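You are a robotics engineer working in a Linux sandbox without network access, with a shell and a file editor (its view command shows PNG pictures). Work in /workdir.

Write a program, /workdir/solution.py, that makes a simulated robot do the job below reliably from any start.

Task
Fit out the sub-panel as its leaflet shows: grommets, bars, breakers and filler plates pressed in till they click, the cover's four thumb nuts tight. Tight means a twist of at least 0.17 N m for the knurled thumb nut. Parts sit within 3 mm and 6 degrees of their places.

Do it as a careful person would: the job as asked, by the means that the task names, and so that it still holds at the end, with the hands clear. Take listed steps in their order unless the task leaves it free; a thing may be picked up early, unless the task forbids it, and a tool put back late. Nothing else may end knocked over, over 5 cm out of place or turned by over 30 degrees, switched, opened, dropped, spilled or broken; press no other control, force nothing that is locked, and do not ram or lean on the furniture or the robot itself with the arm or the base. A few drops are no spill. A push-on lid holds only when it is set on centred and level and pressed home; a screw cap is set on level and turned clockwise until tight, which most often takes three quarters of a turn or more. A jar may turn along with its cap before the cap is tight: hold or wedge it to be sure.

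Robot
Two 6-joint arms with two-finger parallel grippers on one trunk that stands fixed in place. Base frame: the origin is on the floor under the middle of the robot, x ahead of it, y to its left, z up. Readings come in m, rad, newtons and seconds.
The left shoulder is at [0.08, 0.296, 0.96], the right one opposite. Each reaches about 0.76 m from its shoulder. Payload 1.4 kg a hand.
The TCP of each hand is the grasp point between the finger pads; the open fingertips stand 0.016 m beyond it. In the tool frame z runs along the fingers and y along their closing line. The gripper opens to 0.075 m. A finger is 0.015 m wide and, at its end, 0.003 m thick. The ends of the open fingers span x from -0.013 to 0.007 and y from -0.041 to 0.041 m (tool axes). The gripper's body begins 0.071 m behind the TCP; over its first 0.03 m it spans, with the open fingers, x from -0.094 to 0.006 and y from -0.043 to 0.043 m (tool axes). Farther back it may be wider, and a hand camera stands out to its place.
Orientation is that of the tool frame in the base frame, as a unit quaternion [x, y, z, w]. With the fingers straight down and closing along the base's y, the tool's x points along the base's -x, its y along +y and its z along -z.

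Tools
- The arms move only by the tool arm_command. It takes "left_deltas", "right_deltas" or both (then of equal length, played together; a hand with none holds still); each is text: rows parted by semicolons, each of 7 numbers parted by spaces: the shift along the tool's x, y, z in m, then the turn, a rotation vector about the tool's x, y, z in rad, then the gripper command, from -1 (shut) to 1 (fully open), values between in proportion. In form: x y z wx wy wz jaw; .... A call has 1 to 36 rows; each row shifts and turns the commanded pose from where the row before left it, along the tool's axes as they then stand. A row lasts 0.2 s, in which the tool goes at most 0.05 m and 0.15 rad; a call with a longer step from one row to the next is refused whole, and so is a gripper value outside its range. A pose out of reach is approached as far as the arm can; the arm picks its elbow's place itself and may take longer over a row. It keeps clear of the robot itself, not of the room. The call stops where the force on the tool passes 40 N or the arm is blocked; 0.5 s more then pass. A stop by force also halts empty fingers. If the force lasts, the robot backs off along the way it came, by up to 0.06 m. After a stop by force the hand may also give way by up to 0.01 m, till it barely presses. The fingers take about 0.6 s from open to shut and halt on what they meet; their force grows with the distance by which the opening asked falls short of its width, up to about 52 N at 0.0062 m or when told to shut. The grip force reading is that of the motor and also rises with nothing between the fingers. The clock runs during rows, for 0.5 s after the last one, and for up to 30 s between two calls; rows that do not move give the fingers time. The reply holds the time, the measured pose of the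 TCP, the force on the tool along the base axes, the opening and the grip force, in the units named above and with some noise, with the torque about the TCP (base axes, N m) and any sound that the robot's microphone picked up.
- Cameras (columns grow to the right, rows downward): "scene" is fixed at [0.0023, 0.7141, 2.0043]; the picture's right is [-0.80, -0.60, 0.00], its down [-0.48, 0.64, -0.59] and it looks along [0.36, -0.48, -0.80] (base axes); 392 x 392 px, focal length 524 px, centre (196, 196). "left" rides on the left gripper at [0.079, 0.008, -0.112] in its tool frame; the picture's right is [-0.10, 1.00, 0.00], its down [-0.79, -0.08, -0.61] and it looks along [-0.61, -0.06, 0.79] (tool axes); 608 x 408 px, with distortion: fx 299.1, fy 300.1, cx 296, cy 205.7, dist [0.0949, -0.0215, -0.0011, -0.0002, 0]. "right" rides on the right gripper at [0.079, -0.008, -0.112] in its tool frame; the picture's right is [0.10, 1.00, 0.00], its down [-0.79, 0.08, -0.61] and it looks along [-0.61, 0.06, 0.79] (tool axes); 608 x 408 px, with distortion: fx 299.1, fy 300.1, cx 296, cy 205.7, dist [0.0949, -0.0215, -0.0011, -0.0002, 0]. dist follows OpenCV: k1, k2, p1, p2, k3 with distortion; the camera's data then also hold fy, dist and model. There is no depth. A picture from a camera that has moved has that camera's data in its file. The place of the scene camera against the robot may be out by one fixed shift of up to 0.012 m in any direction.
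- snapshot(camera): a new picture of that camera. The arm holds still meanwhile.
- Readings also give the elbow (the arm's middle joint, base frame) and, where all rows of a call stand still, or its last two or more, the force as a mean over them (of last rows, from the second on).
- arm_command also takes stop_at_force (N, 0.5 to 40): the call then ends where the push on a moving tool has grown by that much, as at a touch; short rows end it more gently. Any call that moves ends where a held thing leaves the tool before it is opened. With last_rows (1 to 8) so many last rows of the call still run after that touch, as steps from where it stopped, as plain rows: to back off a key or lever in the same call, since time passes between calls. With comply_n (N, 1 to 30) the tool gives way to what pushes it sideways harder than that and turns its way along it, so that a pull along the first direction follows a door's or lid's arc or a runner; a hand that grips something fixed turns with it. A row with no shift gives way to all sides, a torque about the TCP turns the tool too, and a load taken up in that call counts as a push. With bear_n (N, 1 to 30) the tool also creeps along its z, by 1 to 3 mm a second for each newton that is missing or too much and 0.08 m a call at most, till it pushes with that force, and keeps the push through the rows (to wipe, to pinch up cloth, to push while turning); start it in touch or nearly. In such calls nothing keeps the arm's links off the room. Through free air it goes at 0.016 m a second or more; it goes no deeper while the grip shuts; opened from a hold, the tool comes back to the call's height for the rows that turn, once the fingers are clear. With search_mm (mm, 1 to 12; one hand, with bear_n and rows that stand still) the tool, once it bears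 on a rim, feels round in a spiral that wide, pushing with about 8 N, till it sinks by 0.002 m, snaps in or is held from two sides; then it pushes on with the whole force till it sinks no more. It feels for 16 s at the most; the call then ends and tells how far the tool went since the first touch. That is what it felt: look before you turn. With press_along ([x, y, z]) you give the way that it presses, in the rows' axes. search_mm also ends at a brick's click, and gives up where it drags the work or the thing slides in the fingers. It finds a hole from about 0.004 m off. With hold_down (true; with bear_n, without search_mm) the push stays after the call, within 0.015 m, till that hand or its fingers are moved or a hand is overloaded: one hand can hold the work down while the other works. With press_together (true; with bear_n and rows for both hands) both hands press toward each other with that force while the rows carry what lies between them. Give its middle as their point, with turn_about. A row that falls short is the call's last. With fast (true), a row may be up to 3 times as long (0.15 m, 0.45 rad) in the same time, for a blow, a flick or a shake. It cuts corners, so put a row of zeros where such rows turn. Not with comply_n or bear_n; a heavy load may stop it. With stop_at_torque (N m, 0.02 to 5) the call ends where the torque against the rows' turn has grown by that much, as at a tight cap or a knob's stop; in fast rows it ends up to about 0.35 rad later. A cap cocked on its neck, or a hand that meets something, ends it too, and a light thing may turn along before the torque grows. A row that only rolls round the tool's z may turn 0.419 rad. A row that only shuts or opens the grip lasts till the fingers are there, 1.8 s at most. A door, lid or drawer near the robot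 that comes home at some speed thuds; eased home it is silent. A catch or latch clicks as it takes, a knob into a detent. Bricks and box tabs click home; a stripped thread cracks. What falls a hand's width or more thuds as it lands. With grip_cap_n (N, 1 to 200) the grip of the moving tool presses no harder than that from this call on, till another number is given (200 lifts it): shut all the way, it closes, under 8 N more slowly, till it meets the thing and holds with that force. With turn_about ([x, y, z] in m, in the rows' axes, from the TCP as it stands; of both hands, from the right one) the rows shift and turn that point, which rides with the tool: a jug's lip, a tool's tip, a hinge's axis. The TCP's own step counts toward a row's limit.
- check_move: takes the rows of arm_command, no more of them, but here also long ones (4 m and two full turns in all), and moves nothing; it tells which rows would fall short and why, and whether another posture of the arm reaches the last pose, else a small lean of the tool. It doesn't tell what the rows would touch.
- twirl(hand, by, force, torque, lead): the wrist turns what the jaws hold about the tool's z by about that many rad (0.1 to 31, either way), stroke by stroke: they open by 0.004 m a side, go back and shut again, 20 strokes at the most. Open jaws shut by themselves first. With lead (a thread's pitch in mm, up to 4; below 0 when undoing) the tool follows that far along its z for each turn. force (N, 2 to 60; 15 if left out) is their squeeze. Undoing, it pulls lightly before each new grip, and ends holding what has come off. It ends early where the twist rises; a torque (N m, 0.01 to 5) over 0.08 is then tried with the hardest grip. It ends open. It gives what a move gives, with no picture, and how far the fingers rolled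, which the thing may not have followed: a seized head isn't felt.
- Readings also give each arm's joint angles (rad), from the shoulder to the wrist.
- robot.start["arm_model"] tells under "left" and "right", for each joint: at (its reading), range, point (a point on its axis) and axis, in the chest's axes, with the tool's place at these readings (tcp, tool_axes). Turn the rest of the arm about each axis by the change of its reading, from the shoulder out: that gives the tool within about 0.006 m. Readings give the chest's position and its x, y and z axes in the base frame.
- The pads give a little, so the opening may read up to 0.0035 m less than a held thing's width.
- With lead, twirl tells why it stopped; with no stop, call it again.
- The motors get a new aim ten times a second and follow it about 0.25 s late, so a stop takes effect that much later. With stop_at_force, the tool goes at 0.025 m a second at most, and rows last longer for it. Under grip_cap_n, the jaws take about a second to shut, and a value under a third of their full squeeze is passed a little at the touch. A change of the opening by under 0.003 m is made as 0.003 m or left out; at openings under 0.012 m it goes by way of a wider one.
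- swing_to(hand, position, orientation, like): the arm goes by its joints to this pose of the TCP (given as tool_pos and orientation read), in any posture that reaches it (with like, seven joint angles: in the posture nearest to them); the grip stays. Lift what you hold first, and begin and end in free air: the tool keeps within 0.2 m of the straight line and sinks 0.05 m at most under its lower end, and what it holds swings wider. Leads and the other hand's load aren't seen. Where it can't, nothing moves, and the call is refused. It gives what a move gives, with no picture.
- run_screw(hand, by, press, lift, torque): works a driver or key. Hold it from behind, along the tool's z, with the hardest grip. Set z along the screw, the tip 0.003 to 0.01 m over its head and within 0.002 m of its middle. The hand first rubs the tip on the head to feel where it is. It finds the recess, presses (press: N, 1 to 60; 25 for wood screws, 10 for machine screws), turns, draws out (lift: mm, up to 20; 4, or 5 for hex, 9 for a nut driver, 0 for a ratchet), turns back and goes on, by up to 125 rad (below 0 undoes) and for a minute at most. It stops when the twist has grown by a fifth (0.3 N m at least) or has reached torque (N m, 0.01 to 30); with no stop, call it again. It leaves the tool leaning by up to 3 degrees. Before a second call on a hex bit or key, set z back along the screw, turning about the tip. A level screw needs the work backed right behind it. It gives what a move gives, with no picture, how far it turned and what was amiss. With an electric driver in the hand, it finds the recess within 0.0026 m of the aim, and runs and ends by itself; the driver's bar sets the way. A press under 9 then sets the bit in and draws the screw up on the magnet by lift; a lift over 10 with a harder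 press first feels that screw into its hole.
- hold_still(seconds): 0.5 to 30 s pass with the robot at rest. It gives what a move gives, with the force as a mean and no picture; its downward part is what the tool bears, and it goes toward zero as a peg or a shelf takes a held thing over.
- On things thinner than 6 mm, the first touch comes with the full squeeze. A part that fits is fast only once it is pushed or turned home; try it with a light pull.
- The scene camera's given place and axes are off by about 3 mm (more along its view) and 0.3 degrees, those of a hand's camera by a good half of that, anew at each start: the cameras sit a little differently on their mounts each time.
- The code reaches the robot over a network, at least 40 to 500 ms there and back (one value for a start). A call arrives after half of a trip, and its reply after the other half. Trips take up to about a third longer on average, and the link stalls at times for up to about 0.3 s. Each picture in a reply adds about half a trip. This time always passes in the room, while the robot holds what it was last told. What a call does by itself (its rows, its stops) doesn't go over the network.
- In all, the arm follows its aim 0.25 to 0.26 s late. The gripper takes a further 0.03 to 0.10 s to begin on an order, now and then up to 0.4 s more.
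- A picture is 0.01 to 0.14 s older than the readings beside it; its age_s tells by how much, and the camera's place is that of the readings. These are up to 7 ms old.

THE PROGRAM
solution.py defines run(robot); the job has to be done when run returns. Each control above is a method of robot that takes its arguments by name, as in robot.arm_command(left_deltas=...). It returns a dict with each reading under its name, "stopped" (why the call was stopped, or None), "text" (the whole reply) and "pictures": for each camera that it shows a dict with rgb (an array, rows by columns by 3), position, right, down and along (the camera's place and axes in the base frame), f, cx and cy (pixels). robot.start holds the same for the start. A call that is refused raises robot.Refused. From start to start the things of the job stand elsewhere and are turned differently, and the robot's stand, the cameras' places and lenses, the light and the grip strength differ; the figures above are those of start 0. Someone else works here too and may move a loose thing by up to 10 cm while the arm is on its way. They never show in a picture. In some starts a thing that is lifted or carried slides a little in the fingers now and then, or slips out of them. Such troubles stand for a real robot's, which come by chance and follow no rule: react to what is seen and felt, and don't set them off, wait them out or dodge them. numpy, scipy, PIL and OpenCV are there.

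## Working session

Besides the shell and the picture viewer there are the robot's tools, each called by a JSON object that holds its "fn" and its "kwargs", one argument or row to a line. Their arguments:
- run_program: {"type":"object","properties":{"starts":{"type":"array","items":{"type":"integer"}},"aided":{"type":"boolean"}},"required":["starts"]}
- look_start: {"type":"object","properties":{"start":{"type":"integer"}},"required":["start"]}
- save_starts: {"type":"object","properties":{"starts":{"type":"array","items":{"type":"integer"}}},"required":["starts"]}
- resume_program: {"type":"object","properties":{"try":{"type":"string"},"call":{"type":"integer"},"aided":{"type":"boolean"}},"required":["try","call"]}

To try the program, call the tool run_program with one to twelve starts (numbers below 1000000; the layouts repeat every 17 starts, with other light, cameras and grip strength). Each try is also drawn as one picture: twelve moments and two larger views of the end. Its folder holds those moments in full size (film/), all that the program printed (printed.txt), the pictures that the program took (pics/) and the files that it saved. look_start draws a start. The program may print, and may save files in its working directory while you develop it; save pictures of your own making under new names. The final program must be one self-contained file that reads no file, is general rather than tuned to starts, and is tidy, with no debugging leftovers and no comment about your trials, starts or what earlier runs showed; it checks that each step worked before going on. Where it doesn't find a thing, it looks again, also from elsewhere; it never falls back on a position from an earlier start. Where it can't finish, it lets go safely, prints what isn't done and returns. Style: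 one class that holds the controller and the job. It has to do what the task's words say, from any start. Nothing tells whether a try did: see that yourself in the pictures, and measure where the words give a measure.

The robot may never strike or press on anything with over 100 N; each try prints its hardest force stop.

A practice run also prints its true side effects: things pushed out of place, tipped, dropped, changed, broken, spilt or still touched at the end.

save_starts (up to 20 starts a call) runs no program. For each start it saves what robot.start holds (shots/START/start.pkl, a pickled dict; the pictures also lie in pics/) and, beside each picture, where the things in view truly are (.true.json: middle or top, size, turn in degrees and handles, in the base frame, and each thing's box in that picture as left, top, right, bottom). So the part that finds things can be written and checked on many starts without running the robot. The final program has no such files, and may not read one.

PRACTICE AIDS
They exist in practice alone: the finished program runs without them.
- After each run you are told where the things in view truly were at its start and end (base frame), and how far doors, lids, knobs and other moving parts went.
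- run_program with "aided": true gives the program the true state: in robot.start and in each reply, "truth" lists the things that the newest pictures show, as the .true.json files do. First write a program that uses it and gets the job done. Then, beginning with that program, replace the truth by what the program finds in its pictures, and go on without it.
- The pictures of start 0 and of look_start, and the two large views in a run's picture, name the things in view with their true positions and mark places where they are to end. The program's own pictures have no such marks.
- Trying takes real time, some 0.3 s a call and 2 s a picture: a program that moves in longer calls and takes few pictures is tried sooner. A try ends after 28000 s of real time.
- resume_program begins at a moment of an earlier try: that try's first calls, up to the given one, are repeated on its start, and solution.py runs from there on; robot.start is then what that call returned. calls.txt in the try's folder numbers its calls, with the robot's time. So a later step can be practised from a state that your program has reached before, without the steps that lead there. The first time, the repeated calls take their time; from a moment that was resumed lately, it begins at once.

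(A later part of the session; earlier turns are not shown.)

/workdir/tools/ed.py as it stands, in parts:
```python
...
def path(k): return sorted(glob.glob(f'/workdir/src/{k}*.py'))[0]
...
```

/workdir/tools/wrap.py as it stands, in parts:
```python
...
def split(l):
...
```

{"fn": "run_program", "kwargs": {
  "starts": [200,201,202,203,204,205,206,207]
}}

```text
start 200: the program ran to its end; ended at 3533 s after 1508 calls; force stops 0; side effects: none; picture: runs/045_start200/film.png
truly, at the start (base frame, m): panel cover middle [0.422, -0.434, 0.751], turned 90.0 degrees; cable grommet middle [0.28, 0.361, 0.75], turned -55.0 degrees; cable grommet middle [0.262, -0.073, 0.75], turned 176.0 degrees; cable grommet middle [0.329, -0.039, 0.75], turned -117.0 degrees; neutral bar middle [0.394, 0.209, 0.748], turned -178.0 degrees; ground bar middle [0.28, 0.184, 0.748], turned -123.0 degrees; twenty amp breaker middle [0.598, 0.15, 0.752], turned -91.0 degrees; fifteen amp breaker middle [0.563, 0.403, 0.752], turned -151.0 degrees; fifteen amp breaker middle [0.511, 0.263, 0.752], turned -163.0 degrees; twenty amp breaker middle [0.619, 0.325, 0.753], turned -134.0 degrees; fifteen amp breaker middle [0.381, 0.159, 0.777], turned -100.0 degrees; twenty amp breaker middle [0.299, 0.064, 0.752], turned 15.0 degrees; thirty amp breaker middle [0.457, 0.402, 0.766], turned -145.0 degrees; knurled thumb nut middle [0.319, -0.128, 0.747], turned -33.0 degrees; knurled thumb nut middle [0.281, -0.197, 0.747], turned -1.0 degrees; knurled thumb nut middle [0.26, -0.138, 0.747], turned 130.0 degrees
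truly, at the end (base frame, m): panel cover middle [0.469, -0.079, 0.835], turned -90.0 degrees; twenty amp breaker middle [0.488, -0.093, 0.81], turned -90.0 degrees; fifteen amp breaker middle [0.488, -0.119, 0.81], turned -90.0 degrees; fifteen amp breaker middle [0.488, -0.145, 0.81], turned -90.0 degrees; twenty amp breaker middle [0.488, -0.014, 0.81], turned -90.0 degrees; fifteen amp breaker middle [0.488, -0.041, 0.81], turned -90.0 degrees; twenty amp breaker middle [0.488, -0.067, 0.81], turned -90.0 degrees; thirty amp breaker middle [0.488, 0.025, 0.81], turned -90.0 degrees; knurled thumb nut middle [0.557, 0.067, 0.833], turned -45.0 degrees; knurled thumb nut middle [0.557, -0.227, 0.833], turned -116.0 degrees; knurled thumb nut middle [0.383, -0.227, 0.833], turned -36.0 degrees; knurled thumb nut middle [0.383, 0.067, 0.833], turned -2.0 degrees; filler plate middle [0.488, -0.197, 0.828], turned 90.0 degrees; filler plate middle [0.488, -0.171, 0.828], turned -90.0 degrees
The panel is fitted out.

start 201: the program ran to its end; ended at 3564 s after 1035 calls; force stops 0; side effects: sp ground on the floor; picture: runs/045_start201/film.png
truly, at the start (base frame, m): panel cover middle [0.33, -0.518, 0.751], turned -162.0 degrees; cable grommet middle [0.414, 0.157, 0.75], turned 156.0 degrees; cable grommet middle [0.326, 0.067, 0.75], turned -165.0 degrees; cable grommet middle [0.306, -0.33, 0.75], turned 114.0 degrees; neutral bar middle [0.231, 0.077, 0.748], turned 173.0 degrees; ground bar middle [0.263, 0.281, 0.751], turned -97.0 degrees; twenty amp breaker middle [0.449, 0.07, 0.777], turned 82.0 degrees; fifteen amp breaker middle [0.197, 0.268, 0.752], turned 153.0 degrees; fifteen amp breaker middle [0.467, 0.235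, 0.752], turned 103.0 degrees; twenty amp breaker middle [0.355, 0.37, 0.752], turned 78.0 degrees; fifteen amp breaker middle [0.432, 0.305, 0.752], turned 134.0 degrees; twenty amp breaker middle [0.326, 0.173, 0.752], turned 100.0 degrees; thirty amp breaker middle [0.485, 0.15, 0.766], turned -89.0 degrees; knurled thumb nut middle [0.234, -0.251, 0.747], turned -79.0 degrees; knurled thumb nut middle [0.236, -0.143, 0.747], turned -91.0 degrees; knurled thumb nut middle [0.19, 0.365, 0.747], turned -22.0 degrees
truly, at the end (base frame, m): panel cover middle [0.33, -0.518, 0.751], turned -162.0 degrees; cable grommet middle [0.451, -0.055, 0.764], turned 156.0 degrees; cable grommet middle [0.451, -0.13, 0.764], turned -71.0 degrees; cable grommet middle [0.451, -0.205, 0.764], turned 44.0 degrees; neutral bar middle [0.306, -0.065, 0.776], turned 90.0 degrees; twenty amp breaker middle [0.449, 0.07, 0.777], turned 82.0 degrees; fifteen amp breaker middle [0.197, 0.268, 0.752], turned 153.0 degrees; fifteen amp breaker middle [0.467, 0.235, 0.752], turned 103.0 degrees; twenty amp breaker middle [0.355, 0.371, 0.752], turned 77.0 degrees; fifteen amp breaker middle [0.432, 0.305, 0.752], turned 134.0 degrees; twenty amp breaker middle [0.326, 0.173, 0.752], turned 100.0 degrees; thirty amp breaker middle [0.485, 0.15, 0.766], turned -89.0 degrees; knurled thumb nut middle [0.232, -0.341, 0.747], turned -70.0 degrees; knurled thumb nut middle [0.166, -0.373, 0.747], turned -50.0 degrees; knurled thumb nut middle [0.233, 0.091, 0.747], turned -78.0 degrees; knurled thumb nut middle [0.19, 0.365, 0.747], turned -22.0 degrees
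Not done: ground bar (the green seat), 30 A breaker (slots 1 and 2), 20 A breaker (slot 3), 20 A breaker (slot 5), 20 A breaker (slot 6), 15 A breaker (slot 4), 15 A breaker (slot 7), 15 A breaker (slot 8), cover (the studs), thumb nut (stud 1), thumb nut (stud 2), thumb nut (stud 3), thumb nut (stud 4), filler plate (slot 9), filler plate (slot 10)

start 202: the program ran to its end; ended at 2985 s after 1487 calls; force stops 0; side effects: none; picture: runs/045_start202/film.png
truly, at the start (base frame, m): panel cover middle [0.377, -0.39, 0.751], turned -7.0 degrees; cable grommet middle [0.248, 0.046, 0.75], turned -110.0 degrees; cable grommet middle [0.225, 0.234, 0.75], turned -156.0 degrees; neutral bar middle [0.305, 0.282, 0.751], turned -90.0 degrees; ground bar middle [0.412, 0.486, 0.748], turned -92.0 degrees; twenty amp breaker middle [0.509, 0.263, 0.777], turned -99.0 degrees; fifteen amp breaker middle [0.525, 0.357, 0.752], turned 142.0 degrees; fifteen amp breaker middle [0.548, 0.511, 0.752], turned 39.0 degrees; twenty amp breaker middle [0.502, 0.426, 0.777], turned -90.0 degrees; fifteen amp breaker middle [0.383, 0.245, 0.752], turned 40.0 degrees; twenty amp breaker middle [0.233, 0.476, 0.752], turned 30.0 degrees; thirty amp breaker middle [0.416, 0.366, 0.777], turned -98.0 degrees; knurled thumb nut middle [0.287, 0.193, 0.747], turned 4.0 degrees; knurled thumb nut middle [0.311, 0.397, 0.747], turned 8.0 degrees; filler plate middle [0.232, 0.377, 0.749], turned 136.0 degrees; filler plate middle [0.339, 0.491, 0.749], turned 62.0 degrees
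truly, at the end (base frame, m): panel cover middle [0.419, 0.021, 0.835], turned -90.0 degrees; twenty amp breaker middle [0.438, 0.033, 0.81], turned -90.0 degrees; twenty amp breaker middle [0.438, 0.086, 0.81], turned -90.0 degrees; fifteen amp breaker middle [0.438, 0.059, 0.81], turned -90.0 degrees; twenty amp breaker middle [0.438, 0.007, 0.81], turned -90.0 degrees; thirty amp breaker middle [0.438, 0.125, 0.81], turned -90.0 degrees; knurled thumb nut middle [0.507, 0.167, 0.833], turned -56.0 degrees; knurled thumb nut middle [0.507, -0.127, 0.833], turned 15.0 degrees; knurled thumb nut middle [0.333, -0.127, 0.833], turned -41.0 degrees; knurled thumb nut middle [0.333, 0.167, 0.833], turned -85.0 degrees; filler plate middle [0.437, -0.097, 0.828], turned 90.0 degrees
The panel is fitted out.

start 203: the program ran to its end; ended at 3631 s after 1766 calls; force stops 0; side effects: none; picture: runs/045_start203/film.png
truly, at the start (base frame, m): panel cover middle [0.404, -0.319, 0.751], turned -2.0 degrees; cable grommet middle [0.288, 0.089, 0.75], turned -91.0 degrees; cable grommet middle [0.287, 0.02, 0.75], turned -146.0 degrees; neutral bar middle [0.226, 0.263, 0.748], turned 71.0 degrees; ground bar middle [0.401, 0.387, 0.748], turned 71.0 degrees; twenty amp breaker middle [0.553, 0.207, 0.777], turned -118.0 degrees; fifteen amp breaker middle [0.552, 0.304, 0.752], turned -89.0 degrees; fifteen amp breaker middle [0.317, 0.512, 0.752], turned 49.0 degrees; twenty amp breaker middle [0.447, 0.285, 0.752], turned -174.0 degrees; fifteen amp breaker middle [0.257, 0.356, 0.752], turned 117.0 degrees; twenty amp breaker middle [0.332, 0.256, 0.752], turned 41.0 degrees; thirty amp breaker middle [0.44, 0.504, 0.766], turned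 -86.0 degrees; knurled thumb nut middle [0.284, -0.142, 0.747], turned -44.0 degrees; knurled thumb nut middle [0.212, 0.01, 0.747], turned -82.0 degrees; knurled thumb nut middle [0.193, 0.159, 0.747], turned 148.0 degrees; knurled thumb nut middle [0.243, 0.136, 0.747], turned -46.0 degrees
truly, at the end (base frame, m): panel cover middle [0.419, 0.021, 0.835], turned -90.0 degrees; twenty amp breaker middle [0.438, 0.086, 0.81], turned -90.0 degrees; fifteen amp breaker middle [0.438, 0.059, 0.81], turned -90.0 degrees; fifteen amp breaker middle [0.438, -0.045, 0.81], turned -90.0 degrees; twenty amp breaker middle [0.438, 0.007, 0.81], turned -89.0 degrees; fifteen amp breaker middle [0.438, -0.019, 0.81], turned -90.0 degrees; twenty amp breaker middle [0.438, 0.033, 0.81], turned -89.0 degrees; thirty amp breaker middle [0.438, 0.125, 0.81], turned -90.0 degrees; knurled thumb nut middle [0.507, 0.167, 0.833], turned 62.0 degrees; knurled thumb nut middle [0.507, -0.127, 0.833], turned -44.0 degrees; knurled thumb nut middle [0.333, -0.127, 0.833], turned 145.0 degrees; knurled thumb nut middle [0.333, 0.167, 0.833], turned -47.0 degrees; filler plate middle [0.437, -0.097, 0.828], turned -90.0 degrees
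The panel is fitted out.

start 204: the program ran to its end; ended at 3571 s after 1804 calls; force stops 0; side effects: none; picture: runs/045_start204/film.png
truly, at the start (base frame, m): panel cover middle [0.537, -0.443, 0.751], turned -25.0 degrees; cable grommet middle [0.372, 0.213, 0.75], turned 136.0 degrees; cable grommet middle [0.385, -0.12, 0.75], turned 62.0 degrees; neutral bar middle [0.448, 0.192, 0.748], turned -132.0 degrees; ground bar middle [0.44, 0.325, 0.751], turned -96.0 degrees; twenty amp breaker middle [0.617, 0.151, 0.752], turned 1.0 degrees; fifteen amp breaker middle [0.733, 0.222, 0.752], turned 177.0 degrees; fifteen amp breaker middle [0.639, 0.229, 0.752], turned -16.0 degrees; twenty amp breaker middle [0.664, 0.404, 0.752], turned 66.0 degrees; fifteen amp breaker middle [0.499, 0.117, 0.777], turned -83.0 degrees; twenty amp breaker middle [0.54, 0.21, 0.777], turned -90.0 degrees; thirty amp breaker middle [0.532, 0.294, 0.777], turned -89.0 degrees; knurled thumb nut middle [0.429, -0.179, 0.747], turned 51.0 degrees; knurled thumb nut middle [0.413, 0.03, 0.747], turned -26.0 degrees; knurled thumb nut middle [0.432, -0.018, 0.747], turned 163.0 degrees; knurled thumb nut middle [0.517, 0.403, 0.747], turned 35.0 degrees
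truly, at the end (base frame, m): panel cover middle [0.569, -0.081, 0.835], turned -90.0 degrees; twenty amp breaker middle [0.588, -0.093, 0.81], turned -90.0 degrees; fifteen amp breaker middle [0.588, -0.145, 0.81], turned -89.0 degrees; fifteen amp breaker middle [0.588, -0.119, 0.81], turned -89.0 degrees; twenty amp breaker middle [0.588, -0.067, 0.81], turned -89.0 degrees; fifteen amp breaker middle [0.588, -0.04, 0.81], turned -89.0 degrees; twenty amp breaker middle [0.588, -0.014, 0.81], turned -89.0 degrees; thirty amp breaker middle [0.588, 0.025, 0.81], turned -90.0 degrees; knurled thumb nut middle [0.483, -0.227, 0.833], turned -33.0 degrees; knurled thumb nut middle [0.657, -0.227, 0.833], turned -70.0 degrees; knurled thumb nut middle [0.657, 0.067, 0.833], turned 112.0 degrees; knurled thumb nut middle [0.483, 0.067, 0.833], turned -43.0 degrees; filler plate middle [0.587, -0.199, 0.828], turned -90.0 degrees; filler plate middle [0.587, -0.173, 0.828], turned -90.0 degrees
The panel is fitted out.

start 205: the program ran to its end; ended at 3451 s after 1804 calls; force stops 0; side effects: none; picture: runs/045_start205/film.png
truly, at the start (base frame, m): panel cover middle [0.541, -0.465, 0.751], turned 168.0 degrees; cable grommet middle [0.438, 0.075, 0.75], turned -162.0 degrees; cable grommet middle [0.497, -0.276, 0.75], turned -122.0 degrees; cable grommet middle [0.438, 0.021, 0.75], turned 97.0 degrees; neutral bar middle [0.416, 0.396, 0.748], turned 175.0 degrees; ground bar middle [0.423, 0.309, 0.748], turned -90.0 degrees; twenty amp breaker middle [0.705, 0.141, 0.752], turned -139.0 degrees; fifteen amp breaker middle [0.672, 0.216, 0.752], turned -64.0 degrees; fifteen amp breaker middle [0.529, 0.233, 0.752],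 turned 28.0 degrees; twenty amp breaker middle [0.66, 0.413, 0.752], turned 117.0 degrees; fifteen amp breaker middle [0.562, 0.139, 0.752], turned 119.0 degrees; twenty amp breaker middle [0.633, 0.309, 0.752], turned -89.0 degrees; thirty amp breaker middle [0.446, 0.193, 0.766], turned -14.0 degrees; knurled thumb nut middle [0.409, -0.071, 0.747], turned 126.0 degrees; knurled thumb nut middle [0.394, -0.171, 0.747], turned -132.0 degrees; knurled thumb nut middle [0.352, -0.242, 0.747], turned -113.0 degrees
truly, at the end (base frame, m): panel cover middle [0.571, -0.079, 0.835], turned -90.0 degrees; twenty amp breaker middle [0.588, -0.014, 0.81], turned -90.0 degrees; fifteen amp breaker middle [0.588, -0.145, 0.81], turned -90.0 degrees; fifteen amp breaker middle [0.588, -0.041, 0.81], turned -90.0 degrees; twenty amp breaker middle [0.588, -0.067, 0.81], turned -89.0 degrees; fifteen amp breaker middle [0.588, -0.119, 0.81], turned -90.0 degrees; twenty amp breaker middle [0.588, -0.093, 0.81], turned -90.0 degrees; thirty amp breaker middle [0.588, 0.025, 0.81], turned -89.0 degrees; knurled thumb nut middle [0.657, -0.227, 0.833], turned 119.0 degrees; knurled thumb nut middle [0.657, 0.067, 0.833], turned -177.0 degrees; knurled thumb nut middle [0.483, -0.227, 0.833], turned 146.0 degrees; knurled thumb nut middle [0.483, 0.067, 0.833], turned 133.0 degrees; filler plate middle [0.589, -0.171, 0.828], turned -90.0 degrees; filler plate middle [0.589, -0.197, 0.828], turned 90.0 degrees
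The panel is fitted out.

start 206: the program ran to its end; ended at 3254 s after 1434 calls; force stops 0; side effects: none; picture: runs/045_start206/film.png
truly, at the start (base frame, m): panel cover middle [0.442, -0.499, 0.751], turned -1.0 degrees; cable grommet middle [0.292, 0.105, 0.75], turned 69.0 degrees; cable grommet middle [0.306, 0.001, 0.75], turned -5.0 degrees; cable grommet middle [0.323, -0.123, 0.75], turned -52.0 degrees; neutral bar middle [0.345, 0.133, 0.748], turned -93.0 degrees; ground bar middle [0.392, 0.204, 0.748], turned 89.0 degrees; twenty amp breaker middle [0.549, 0.107, 0.777], turned -85.0 degrees; fifteen amp breaker middle [0.552, 0.16, 0.777], turned -90.0 degrees; fifteen amp breaker middle [0.541, 0.248, 0.752], turned 180.0 degrees; twenty amp breaker middle [0.607, 0.357, 0.752], turned 12.0 degrees; fifteen amp breaker middle [0.413, 0.087, 0.777], turned -55.0 degrees; twenty amp breaker middle [0.443, 0.217, 0.752], turned -13.0 degrees; thirty amp breaker middle [0.313, 0.249, 0.766], turned -18.0 degrees; knurled thumb nut middle [0.307, -0.308, 0.747], turned -167.0 degrees; knurled thumb nut middle [0.324, -0.068, 0.747], turned 82.0 degrees; knurled thumb nut middle [0.588, -0.331, 0.747], turned -12.0 degrees
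truly, at the end (base frame, m): panel cover middle [0.469, -0.129, 0.835], turned -90.0 degrees; twenty amp breaker middle [0.488, -0.064, 0.81], turned -90.0 degrees; fifteen amp breaker middle [0.488, -0.169, 0.81], turned -90.0 degrees; fifteen amp breaker middle [0.488, -0.195, 0.81], turned -89.0 degrees; twenty amp breaker middle [0.488, -0.143, 0.81], turned -89.0 degrees; fifteen amp breaker middle [0.488, -0.091, 0.81], turned -90.0 degrees; twenty amp breaker middle [0.488, -0.117, 0.81], turned -89.0 degrees; thirty amp breaker middle [0.488, -0.025, 0.81], turned -90.0 degrees; knurled thumb nut middle [0.557, -0.277, 0.833], turned 47.0 degrees; knurled thumb nut middle [0.383, -0.277, 0.833], turned -166.0 degrees; knurled thumb nut middle [0.557, 0.017, 0.833], turned -93.0 degrees; knurled thumb nut middle [0.383, 0.017, 0.833], turned 165.0 degrees; filler plate middle [0.488, -0.247, 0.828], turned 90.0 degrees; filler plate middle [0.488, -0.22, 0.828], turned 90.0 degrees
The panel is fitted out.

start 207: the program ran to its end; ended at 2807 s after 1411 calls; force stops 0; side effects: none; picture: runs/045_start207/film.png
truly, at the start (base frame, m): panel cover middle [0.525, -0.555, 0.751], turned -89.0 degrees; cable grommet middle [0.258, -0.146, 0.75], turned -67.0 degrees; cable grommet middle [0.307, -0.413, 0.75], turned -76.0 degrees; cable grommet middle [0.32, -0.252, 0.75], turned 82.0 degrees; neutral bar middle [0.309, 0.313, 0.748], turned -71.0 degrees; ground bar middle [0.398, 0.297, 0.748], turned 92.0 degrees; twenty amp breaker middle [0.609, -0.038, 0.777], turned -175.0 degrees; fifteen amp breaker middle [0.554, 0.11, 0.752], turned -136.0 degrees; fifteen amp breaker middle [0.364, 0.216, 0.752], turned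 123.0 degrees; twenty amp breaker middle [0.587, 0.232, 0.752], turned 14.0 degrees; fifteen amp breaker middle [0.427, 0.108, 0.752], turned -12.0 degrees; twenty amp breaker middle [0.484, 0.322, 0.752], turned 90.0 degrees; thirty amp breaker middle [0.462, 0.237, 0.766], turned 49.0 degrees; knurled thumb nut middle [0.316, -0.106, 0.747], turned -117.0 degrees; knurled thumb nut middle [0.32, -0.482, 0.747], turned 33.0 degrees; knurled thumb nut middle [0.355, 0.167, 0.747], turned 95.0 degrees
truly, at the end (base frame, m): panel cover middle [0.47, -0.179, 0.835], turned -90.0 degrees; twenty amp breaker middle [0.488, -0.193, 0.81], turned -90.0 degrees; fifteen amp breaker middle [0.488, -0.246, 0.81], turned -90.0 degrees; fifteen amp breaker middle [0.488, -0.219, 0.81], turned -90.0 degrees; twenty amp breaker middle [0.488, -0.114, 0.81], turned -90.0 degrees; fifteen amp breaker middle [0.488, -0.141, 0.81], turned -90.0 degrees; twenty amp breaker middle [0.488, -0.167, 0.81], turned -90.0 degrees; thirty amp breaker middle [0.488, -0.075, 0.81], turned -90.0 degrees; knurled thumb nut middle [0.383, -0.327, 0.833], turned 7.0 degrees; knurled thumb nut middle [0.557, -0.327, 0.833], turned 13.0 degrees; knurled thumb nut middle [0.383, -0.033, 0.833], turned -35.0 degrees; knurled thumb nut middle [0.557, -0.033, 0.833], turned 71.0 degrees; filler plate middle [0.488, -0.297, 0.828], turned 90.0 degrees; filler plate middle [0.488, -0.271, 0.828], turned 90.0 degrees
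The panel is fitted out.
```

View /workdir/runs/045_start201/film.png

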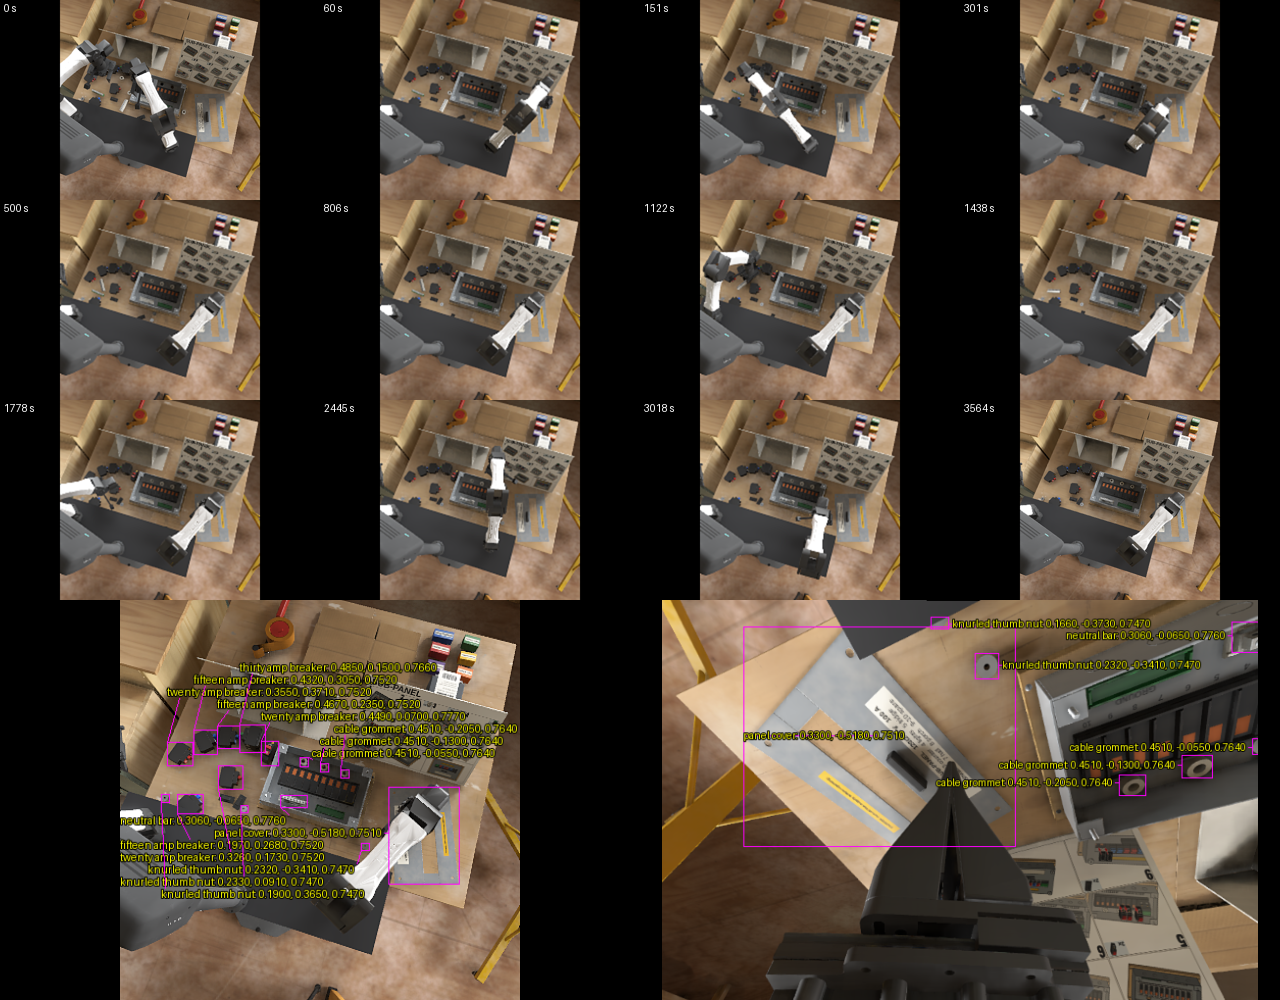

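```bash
cd /workdir/runs/045_start201; ls; ls film | head -20; cat printed.txt | cut -c1-300; ls pics | wc -l; wc -l calls.txt; head -5 calls.txt | cut -c1-250; df -h /workdir | tail -1
```

```text
calls.txt
film
film.png
pics
printed.txt
solution.py
00_0s.png
01_60s.png
02_151s.png
03_301s.png
04_500s.png
05_806s.png
06_1122s.png
07_1438s.png
08_1778s.png
09_2445s.png
10_3018s.png
11_3564s.png
Not done: ground bar (the green seat), 30 A breaker (slots 1 and 2), 20 A breaker (slot 3), 20 A breaker (slot 5), 20 A breaker (slot 6), 15 A breaker (slot 4), 15 A breaker (slot 7), 15 A breaker (slot 8), cover (the studs), thumb nut (stud 1), thumb nut (stud 2), thumb nut (stud 3), thumb nut (stu
562
1035 calls.txt
1 4.1 s arm_command
2 8.6 s arm_command
3 11.7 s arm_command
4 12.0 s snapshot
5 15.1 s arm_command
/dev/vda        252G   14G   68G  17% /
```

```bash
cd /workdir/runs/045_start201; awk '$2>1150 && $2<1800' calls.txt | awk '{printf "%s:%s:%s ", $1,$2,substr($4,1,4)} END{print ""}' | fold -w 250 | head -30; ls pics | grep png | tr '\n' ' ' | fold -w 250 | tail -22
```

```text
395:1155.5:arm_ 396:1162.2:arm_ 397:1162.4:snap 398:1167.7:arm_ 399:1167.9:snap 400:1174.1:arm_ 401:1177.5:arm_ 402:1177.7:snap 403:1211.1:arm_ 404:1218.1:arm_ 405:1218.3:snap 406:1224.7:arm_ 407:1224.9:snap 408:1227.5:arm_ 409:1229.0:arm_ 410:1230.0
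:arm_ 411:1230.9:arm_ 412:1232.5:arm_ 413:1234.0:arm_ 414:1235.2:arm_ 415:1236.9:arm_ 416:1237.1:snap 417:1245.4:arm_ 418:1246.3:arm_ 419:1247.2:arm_ 420:1249.2:arm_ 421:1250.1:arm_ 422:1251.9:arm_ 423:1252.8:arm_ 424:1254.6:arm_ 425:1256.3:arm_ 426:
1258.2:arm_ 427:1260.2:arm_ 428:1261.8:arm_ 429:1263.5:arm_ 430:1272.0:arm_ 431:1273.2:arm_ 432:1275.5:arm_ 433:1277.3:arm_ 434:1278.8:arm_ 435:1280.8:arm_ 436:1281.0:snap 437:1287.8:arm_ 438:1288.0:snap 439:1295.6:arm_ 440:1299.2:arm_ 441:1299.5:sna
p 442:1302.8:arm_ 443:1303.0:snap 444:1312.5:arm_ 445:1318.6:arm_ 446:1318.8:snap 447:1322.7:arm_ 448:1323.0:snap 449:1326.0:arm_ 450:1326.2:snap 451:1360.8:arm_ 452:1361.1:snap 453:1365.7:arm_ 454:1365.9:snap 455:1368.6:arm_ 456:1370.2:arm_ 457:1371
.9:arm_ 458:1373.0:arm_ 459:1375.2:arm_ 460:1375.4:snap 461:1382.7:arm_ 462:1387.2:arm_ 463:1392.6:arm_ 464:1393.5:arm_ 465:1394.4:arm_ 466:1396.0:arm_ 467:1397.5:arm_ 468:1399.5:arm_ 469:1401.2:arm_ 470:1403.1:arm_ 471:1404.9:arm_ 472:1406.6:arm_ 47
3:1408.3:arm_ 474:1410.1:arm_ 475:1411.6:arm_ 476:1419.0:arm_ 477:1421.1:arm_ 478:1423.1:arm_ 479:1424.2:arm_ 480:1426.4:arm_ 481:1426.6:snap 482:1430.8:arm_ 483:1431.1:snap 484:1437.6:arm_ 485:1444.2:arm_ 486:1444.4:snap 487:1451.5:arm_ 488:1458.5:a
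rm_ 489:1458.7:snap 490:1469.4:arm_ 491:1469.6:snap 492:1473.7:arm_ 493:1473.9:snap 494:1480.9:arm_ 495:1486.9:arm_ 496:1487.1:snap 497:1514.2:arm_ 498:1514.5:snap 499:1521.8:arm_ 500:1522.0:snap 501:1527.0:arm_ 502:1527.3:snap 503:1532.8:arm_ 504:15
33.0:snap 505:1537.0:arm_ 506:1543.8:arm_ 507:1544.0:snap 508:1551.2:arm_ 509:1555.9:arm_ 510:1556.2:snap 511:1561.3:arm_ 512:1567.4:arm_ 513:1567.7:snap 514:1570.4:arm_ 515:1570.7:snap 516:1593.6:arm_ 517:1593.8:snap 518:1600.9:arm_ 519:1602.4:arm_ 
520:1603.3:arm_ 521:1604.9:arm_ 522:1606.4:arm_ 523:1607.4:arm_ 524:1608.3:arm_ 525:1609.3:arm_ 526:1610.4:arm_ 527:1612.0:arm_ 528:1614.2:arm_ 529:1615.1:swin 530:1616.1:swin 531:1619.2:arm_ 532:1619.4:snap 533:1622.1:arm_ 534:1622.4:snap 535:1625.9
:arm_ 536:1626.1:snap 537:1644.0:arm_ 538:1647.6:arm_ 539:1647.8:snap 540:1651.8:arm_ 541:1652.0:snap 542:1657.0:arm_ 543:1663.5:arm_ 544:1663.7:snap 545:1670.6:arm_ 546:1675.1:arm_ 547:1675.4:snap 548:1680.0:arm_ 549:1680.2:snap 550:1685.6:arm_ 551:
1685.8:snap 552:1690.4:arm_ 553:1695.5:arm_ 554:1695.8:snap 555:1699.5:arm_ 556:1699.8:snap 557:1731.1:arm_ 558:1731.3:snap 559:1733.5:arm_ 560:1738.5:arm_ 561:1738.7:snap 562:1740.7:arm_ 563:1742.2:arm_ 564:1743.2:arm_ 565:1744.9:arm_ 566:1746.1:arm
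_ 567:1747.2:arm_ 568:1749.4:arm_ 569:1754.0:arm_ 570:1754.2:snap 571:1758.2:arm_ 572:1758.4:snap 573:1761.2:arm_ 574:1761.5:snap 575:1778.2:arm_ 576:1778.5:snap 577:1782.4:arm_ 578:1782.6:snap 579:1787.5:arm_ 580:1787.7:snap 
000_left.png 000_right.png 000_scene.png 005_left.png 008_left.png 010_left.png 013_left.png 015_left.png 019_right.png 022_right.png 024_right.png 027_right.png 029_right.png 034_right.png 036_right.png 039_right.png 042_right.png 045_right.png 050_
left.png 054_right.png 063_right.png 065_right.png 069_right.png 097_left.png 1000_left.png 1002_left.png 1005_right.png 1008_left.png 1011_right.png 1013_right.png 1015_right.png 1017_right.png 1019_right.png 1022_right.png 1025_left.png 1028_right.
png 1031_left.png 1033_left.png 1036_left.png 1038_left.png 1040_left.png 1043_right.png 1045_right.png 1048_left.png 104_left.png 1050_left.png 1052_left.png 1055_right.png 1059_left.png 1061_left.png 1063_left.png 1066_right.png 1068_right.png 106_
left.png 1070_right.png 1073_left.png 1075_left.png 1077_left.png 1080_right.png 1083_left.png 1085_left.png 1087_left.png 1090_right.png 1093_right.png 1095_right.png 1097_right.png 1100_left.png 1103_left.png 1105_left.png 115_left.png 144_right.pn
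g 153_right.png 155_right.png 166_right.png 193_left.png 206_left.png 210_right.png 227_right.png 229_right.png 231_right.png 235_left.png 258_left.png 261_left.png 263_left.png 265_left.png 267_left.png 269_left.png 272_left.png 290_left.png 292_lef
t.png 295_right.png 299_left.png 315_left.png 319_right.png 322_left.png 324_left.png 328_right.png 330_right.png 334_left.png 337_left.png 343_left.png 348_left.png 350_left.png 353_left.png 356_right.png 358_right.png 361_left.png 363_left.png 366_
left.png 369_right.png 371_right.png 373_right.png 376_right.png 387_right.png 390_left.png 392_left.png 395_left.png 397_left.png 399_left.png 401_left.png 403_left.png 411_left.png 437_left.png 439_left.png 441_left.png 444_right.png 447_left.png 4
49_left.png 452_right.png 456_left.png 458_left.png 467_left.png 488_left.png 490_left.png 493_right.png 495_right.png 498_left.png 500_left.png 502_left.png 505_left.png 507_left.png 513_left.png 534_left.png 536_left.png 540_right.png 543_left.png 
545_left.png 547_left.png 550_right.png 553_right.png 555_right.png 557_right.png 559_right.png 562_left.png 565_right.png 568_left.png 570_left.png 572_left.png 588_left.png 590_left.png 592_left.png 595_right.png 597_right.png 600_left.png 603_righ
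t.png 605_right.png 608_right.png 611_left.png 613_left.png 615_left.png 618_left.png 627_left.png 629_left.png 631_left.png 634_left.png 636_left.png 638_left.png 641_right.png 644_left.png 646_left.png 649_right.png 652_left.png 654_left.png 657_le
ft.png 660_left.png 663_right.png 665_right.png 679_right.png 702_right.png 705_right.png 707_right.png 709_right.png 711_right.png 713_right.png 716_left.png 720_right.png 722_right.png 737_right.png 759_right.png 761_right.png 763_right.png 766_rig
ht.png 768_right.png 771_left.png 774_right.png 776_right.png 782_right.png 786_left.png 794_left.png 796_left.png 798_left.png 821_left.png 824_right.png 826_right.png 828_right.png 830_right.png 833_left.png 836_right.png 838_right.png 840_right.pn
g 843_left.png 847_right.png 850_left.png 852_left.png 854_left.png 856_left.png 858_left.png 860_left.png 862_left.png 865_right.png 867_right.png 870_left.png 872_left.png 874_left.png 876_left.png 879_right.png 883_left.png 886_right.png 889_right
.png 892_right.png 894_right.png 897_left.png 899_left.png 902_right.png 905_left.png 907_left.png 910_right.png 913_right.png 916_left.png 919_right.png 922_left.png 925_right.png 927_right.png 930_left.png 933_right.png 936_left.png 938_left.png 94
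0_left.png 942_left.png 945_right.png 949_left.png 951_left.png 953_left.png 955_left.png 958_right.png 960_right.png 963_left.png 965_left.png 968_right.png 971_left.png 973_left.png 976_right.png 978_right.png 981_left.png 984_right.png 986_right.p
ng 989_right.png 991_right.png 993_right.png 996_left.png 998_left.png 
```

```bash
cd /workdir; cat src/e_job.py src/k_run.py
```

```text
# ---------------------------------------------------------------- the controller and the job

# An arm's reading errors: its base (shift, turn), its joints' zeros, its camera's mount (shift, turn).
ERROR_MEAN = np.r_[0, 0, 0, 0, -0.016, 0, 0, 0.01, 0.015, -0.017, np.zeros(8)]
ERROR_SPREAD = np.r_[[0.002] * 3, 0.006, 0.008, 0.003, 0.015, 0.012, 0.015, 0.05, 0.04, 0.04, [0.002] * 3, [0.004] * 3]
BACKLASH = 0.0022
SPRINGS = np.array([80, 80, 80, 10, 10, 10])
STICTION = np.array([3.3, 13.5, 4.5, 5, 5.5, 4]) / 1000
FLEX = 0.075
TIGHT = 0.26
SWAY = 3.5
FULL_OPENING = 0.075
SURVEY = [(0, 0.16, 1.0, 0), (0, 0.3, 1.02, 10), (5, 0.36, 1.04, 25), (-20, 0.34, 1.04, 25), (-22, 0.2, 1.0, 3)]
NUDGES = grid(np.linspace(-0.005, 0.005, 21), np.linspace(-0.005, 0.005, 21), [0])
ATTITUDES = Rotation.random(700, random_state=0).as_rotvec()


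class Setback(Exception):
    """A step did not go as planned."""


class NoWay(Setback):
    """No part is known that could be brought to its seat."""


class NoRoom(Setback):
    """No clear way leads to a posture; the arm has not moved."""


class Job:
    """The controller of both arms, and the job that they do."""

    def __init__(self, robot):
        self.robot, self.reading, self.troubles = robot, robot.start, (Setback, robot.Refused, ValueError)
        self.hands = [self.new_hand(name, side) for name, side in (('left', 1), ('right', -1))]
        self.panel, self.sightings, self.parts, self.bounds, self.area, self.meetings = None, [], [], [], None, None
        self.clicked, self.random, self.mishaps, self.doubts, self.failures = False, np.random.default_rng(0), 0, [], []

    # ------------------------------------------------------------ readings and calibration

    def new_hand(self, name, side):
        arm = arm_geometry(self.reading['arm_model'][name], np.array([0, 0, 0.96]))
        hand = NS(name=name, side=side, arm=arm, errors=ERROR_MEAN.copy(), play=0.0, q=None, jaw=1.0, held=None,
                  grip=None, wood=None, astray=False, bias=np.zeros(6), strain=np.zeros(6), mount_fits=[])
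        self.read(hand)
        hand.aim = hand.q.copy()
        hand.mount = inv(forward(arm, hand.q)) @ develop(self.reading['pictures'][name]).read
        return hand

    def read(self, hand):
        """The joints' readings are coarse: sharpen them with the reading of the tool's pose."""
        r, arm = {key[len(hand.name) + 1:]: v for key, v in self.reading.items() if key.startswith(hand.name)}, hand.arm
        q = (np.array(r['joint angles'])[JOINTS] - arm.zero) * arm.sign
        back = inv(forward(arm, q))
        weight = 1 / np.repeat([1.2e-4, 1e-3], 3)
        J = twist(back @ forward(arm, q + 1e-4 * np.eye(6))).T * 1e4 * weight[:, None]
        miss = twist(back @ frame(r['tool_pos'], Rotation.from_quat(r['orientation']).as_rotvec())) * weight
        q += np.linalg.solve(J.T @ J + np.eye(6) / 4e-4 ** 2, J.T @ miss)
        if hand.q is not None:
            hand.play = np.clip(hand.play + hand.q[0] - q[0], -BACKLASH, BACKLASH)
        hand.q, hand.width, hand.force, hand.moment = q, r['width'], np.array(r['force']), np.array(r['moment'])

    @staticmethod
    def base_of(hand, errors):
        return hand.arm.shifts[0] @ untwist(errors[:6]) @ inv(hand.arm.shifts[0])

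    def tool(self, hand, q=None, play=None, errors=None):
        """Where the tool truly is at these readings."""
        q, errors = hand.q - hand.strain if q is None else q, hand.errors if errors is None else errors
        play = np.multiply.outer(hand.play if play is None else play, np.eye(6)[0])
        return self.base_of(hand, errors) @ forward(hand.arm, q + errors[6:12] + sag(hand.arm, q) + play)

    def joints(self, hand, T):
        """The readings at which the tool truly is at T."""
        q = inverse(hand.arm, inv(self.base_of(hand, hand.errors)) @ T)
        return q - hand.errors[6:12] - sag(hand.arm, q)

    def other(self, hand):
        return self.hands[hand is self.hands[0]]

    @staticmethod
    def limbs(hand, q=None):
        frames = link_frames(hand.arm, hand.q if q is None else q)
        return [(model, frames[joint]) for joint, model in LIMBS.items()]

    def arm_shapes(self, hand, q=None):
        return self.limbs(hand, q) + hand_shapes(hand.width, self.tool(hand, q))

    @staticmethod
    def camera_mount(hand, errors=None):
        return hand.mount @ untwist((hand.errors if errors is None else errors)[12:])

    def view_of(self, hand, picture):
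        view = develop(picture)
        view.hand, view.play, view.width = hand, hand.play, hand.width
        view.q = inverse(hand.arm, view.read @ inv(hand.mount)) - hand.strain
        back = inv(self.locate(view).pose)
        body = self.limbs(hand) + self.arm_shapes(self.other(hand)) + [(TRUNK, np.eye(4))]
        robot = [(model, back @ T) for model, T in body]
        robot += hand_shapes(hand.width, inv(self.camera_mount(hand)), PALM)
        hit = cast([(TABLE, back @ frame((0, 0, TABLE_Z)))] + robot, rays_at(view, coarse_pixels(view)))
        blocked = (hit.thing > 0).reshape(-1, len(range(0, view.size[0], COARSE))).astype(np.uint8)
        view.whole = view.valid
        view.valid = view.whole & (cv2.dilate(cv2.resize(blocked, view.size), np.ones((9, 9))) == 0)
        return view

    def locate(self, view):
        view.pose = self.tool(view.hand, view.q, view.play) @ self.camera_mount(view.hand)
        return view

    def sight_panel(self, view, found):
        """Keep a fit of the panel for the calibration; a little is allowed for what the arm's model lacks."""
        loose = np.linalg.inv(found.info + stiffness(1, 1)) + np.linalg.inv(stiffness(4e-4, 0.0015))
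        self.sightings.append(NS(hand=view.hand, q=view.q, play=view.play, back=inv(found.T),
                                 root=np.linalg.cholesky(np.linalg.inv(loose)).T))

    def calibrate(self):
        """Fit the panel's place and both arms' reading errors to all sightings of the panel."""
        stacks = [[np.array([getattr(s, key) for s in self.sightings if s.hand is hand])
                   for key in ('q', 'play', 'back', 'root')] for hand in self.hands]

        def place(x):
            return frame((x[0], x[1], TABLE_Z + PANEL_HEIGHT / 1000), (0, 0, x[2]))

        def misses(x):
            errors = x[3:].reshape(2, -1)
            out = [((errors - ERROR_MEAN) / ERROR_SPREAD).ravel()]
            for hand, e, (q, play, back, root) in zip(self.hands, errors, stacks):
                out += [m.root @ twist(m.back @ inv(self.camera_mount(hand, e))) for m in hand.mount_fits]
                if len(q):
                    seen = inv(self.tool(hand, q, play, e) @ self.camera_mount(hand, e)) @ place(x)
                    out.append(np.einsum('nij,nj->ni', root, twist(back @ seen)).ravel())
            return np.concatenate(out)

        start = np.r_[twist(self.panel)[[0, 1, 5]], self.hands[0].errors, self.hands[1].errors]
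        x = settle_fit(misses, start, len(start) - 3)
        self.panel = place(x)
        self.hands[0].errors, self.hands[1].errors = x[3:].reshape(2, -1)
        self.misses = misses(x)  #dbg

    @staticmethod
    def fit_mount(view):
        """The open fingers in a picture tell how the camera sits on the hand."""
        hand = view.hand
        pair = shape([solid('hand', put(T, s.pts) * 1000, step=2)
                      for model, T in hand_shapes(view.width)[:2] for s in model.solids[:2]])
        lower = NS(**{**vars(view), 'valid': view.whole & (np.arange(view.size[1]) < view.centre[1] + 90)[:, None]})
        found = fit(lower, pair, inv(hand.mount), prior=stiffness(0.02, 0.004), reaches=(5, 3, 2))
        if found and found.score > 0.4:
            loose = np.linalg.inv(found.info + stiffness(0.02, 0.004)) + np.linalg.inv(stiffness(4e-4, 0.002))
            hand.mount_fits.append(NS(back=inv(found.T), root=np.linalg.cholesky(np.linalg.inv(loose)).T))

    # ------------------------------------------------------------ finding the panel

    @staticmethod
    def spot_panel(view):
        """Search one view for the panel, by its colours and then by its edges."""
        view.suits = rate_paints(view)
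        explain(view, [(TABLE, frame((0, 0, TABLE_Z)))])
        trials = grid(np.arange(0.25, 0.76, 0.025), np.arange(-0.4, 0.41, 0.025), np.radians(np.arange(-150, -29, 12)))
        poses = flat_poses(trials, TABLE_Z + PANEL_HEIGHT / 1000)
        gain = np.concatenate([gains(view, PANEL_DOTS, some)[0] for some in np.array_split(poses, 50)])
        T = inv(view.pose) @ poses[gain.argmax()]
        for span, count, blur in (((0.045, 0.045, 0.21), (17, 17, 11), 2.5), ((0.008, 0.008, 0.04), (7, 7, 7), 1.5)):
            poses = T @ flat_poses(grid(*[np.linspace(-1, 1, n) for n in count]) * span, 0)
            T = poses[edge_gains(view, outline(view, PANEL, T), poses, blur).argmax()]
        found = seek(view, PANEL, T, (), stiffness(0.008, 0.035))
        return found if found and found.score > 0.52 and found.count > 400 else None

    # ------------------------------------------------------------ the job

    def recover(self):
        """After a setback: get the hands free and under control."""
        for hand in self.hands:
            if not hand.held and hand.jaw == -1 and hand.width > 0.004:
                self.set_jaw(hand, hand.width + 0.012)
            if hand.astray:
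                self.regain(hand, 0.01)
            with suppress(Setback):
                self.check_hold(hand)
        if all(hand.held for hand in self.hands):
            self.let_go(self.hands[0], 0.012)
            self.withdraw(self.hands[0])

    def look_again(self, kind, widely):
        """Look for what was lost. If no part of a kind can be had time and again, doubt what is known of the loose ones."""
        if self.losses():
            self.search(3, [lost.spot for lost in self.losses()])
            widely &= self.missing(kind) > 0 or self.mishaps > 2
        if widely and self.mishaps > 1:
            family = next(family for family in FAMILIES if kind in family)
            self.parts = [part for part in self.parts if part.fitted or self.mishaps < 4 and part.kind not in family]
        if widely:
            self.search(8 if self.mishaps == 1 else 12)

    def step(self, task):
        """One try at a step of the leaflet; True if it is done."""
        nut = next((part for part in self.parts if part.fitted
                    and norm((part.pose - self.panel @ task.seat)[:3, 3]) < 0.005), None)
        if task.kind.name == 'thumb nut' and nut:
            return self.wind(nut)
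        if task.kind.name == 'neutral bar':
            self.gather()
        hand, seat = self.bring(task)
        checkpoint(self, 'brought')  #dbg
        if {'thumb nut': self.start_nut, 'cover': self.lay_cover}.get(task.kind.name, self.push_home)(hand, seat):
            return task.kind.name != 'thumb nut' or self.step(task)
        self.failures.append(self.panel @ seat @ hand.grip.tool)
        return False

    def do(self, task):
        """Try a step of the leaflet in ever more different ways; True if it is done."""
        trouble, self.failures = None, []
        for self.mishaps in range(7):
            try:
                if self.mishaps:
                    self.recover()
                    self.look_again(task.kind, isinstance(trouble, NoWay))
                if self.holder() and self.mishaps in (2, 5):
                    self.put_down(self.holder())
                trouble = None
                if self.step(task):
                    return True
                log('FAILED', task.place)  #dbg
            except self.troubles as setback:
                log('SETBACK', task.place, setback)  #dbg
                trouble = setback
        return False

    def prepare(self):
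        """Survey the table, from other places if that fails; False if the panel is not found."""
        for attempt in range(3):
            with suppress(*self.troubles):
                self.survey(attempt)
                return True
        return False

    def clear_away(self):
        """Lay down what is still held and take the hands out of the way."""
        for hand in self.hands * 3:
            with suppress(*self.troubles):
                self.recover()
                if hand.held:
                    self.put_down(hand)
                self.rest(hand)

    def work(self):
        """Follow the leaflet as far as it goes; gives the steps that are not done."""
        undone = list(LEAFLET)
        if self.prepare():
            while undone and self.do(undone[0]):
                undone.pop(0)
            self.clear_away()
        return undone


def run(robot):
    undone = [f'{task.kind.name} ({task.place})' for task in Job(robot).work()]
    print('Not done: ' + ', '.join(undone) if undone else 'The panel is fitted out.')
```

```bash
cd /workdir; cat runs/045_start201/pics/437_left.json | cut -c1-600; tools/r <<'EOF'
import cv2, numpy as np, glob, re, os, json
fs=sorted(glob.glob('/workdir/runs/045_start201/pics/*.png'), key=lambda f:int(os.path.basename(f).split('_')[0]))
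fs=[f for f in fs if 386<=int(os.path.basename(f).split('_')[0])<=640 and 'left' in f]
print(len(fs))
ims=[]
for f in fs:
    im=cv2.resize(cv2.imread(f),(304,204),interpolation=cv2.INTER_AREA)
    cv2.putText(im,os.path.basename(f)[:-4],(4,16),0,0.55,(0,255,255),2)
    ims.append(im)
while len(ims)%6: ims.append(np.zeros_like(ims[0]))
cv2.imwrite('/tmp/s.png',np.vstack([np.hstack(ims[i:i+6]) for i in range(0,len(ims),6)]))
EOF
```

```text
{"position": [0.3157, 0.2895, 0.9232], "right": [0.5948, 0.8034, -0.0292], "down": [0.7327, -0.5267, 0.431], "along": [0.3308, -0.2777, -0.9018], "f": 299.1, "cx": 296.0, "cy": 205.7, "fy": 300.1, "dist": [0.0949, -0.0215, -0.0011, -0.0002, 0], "model": "radial", "age_s": 0.039}
47
```

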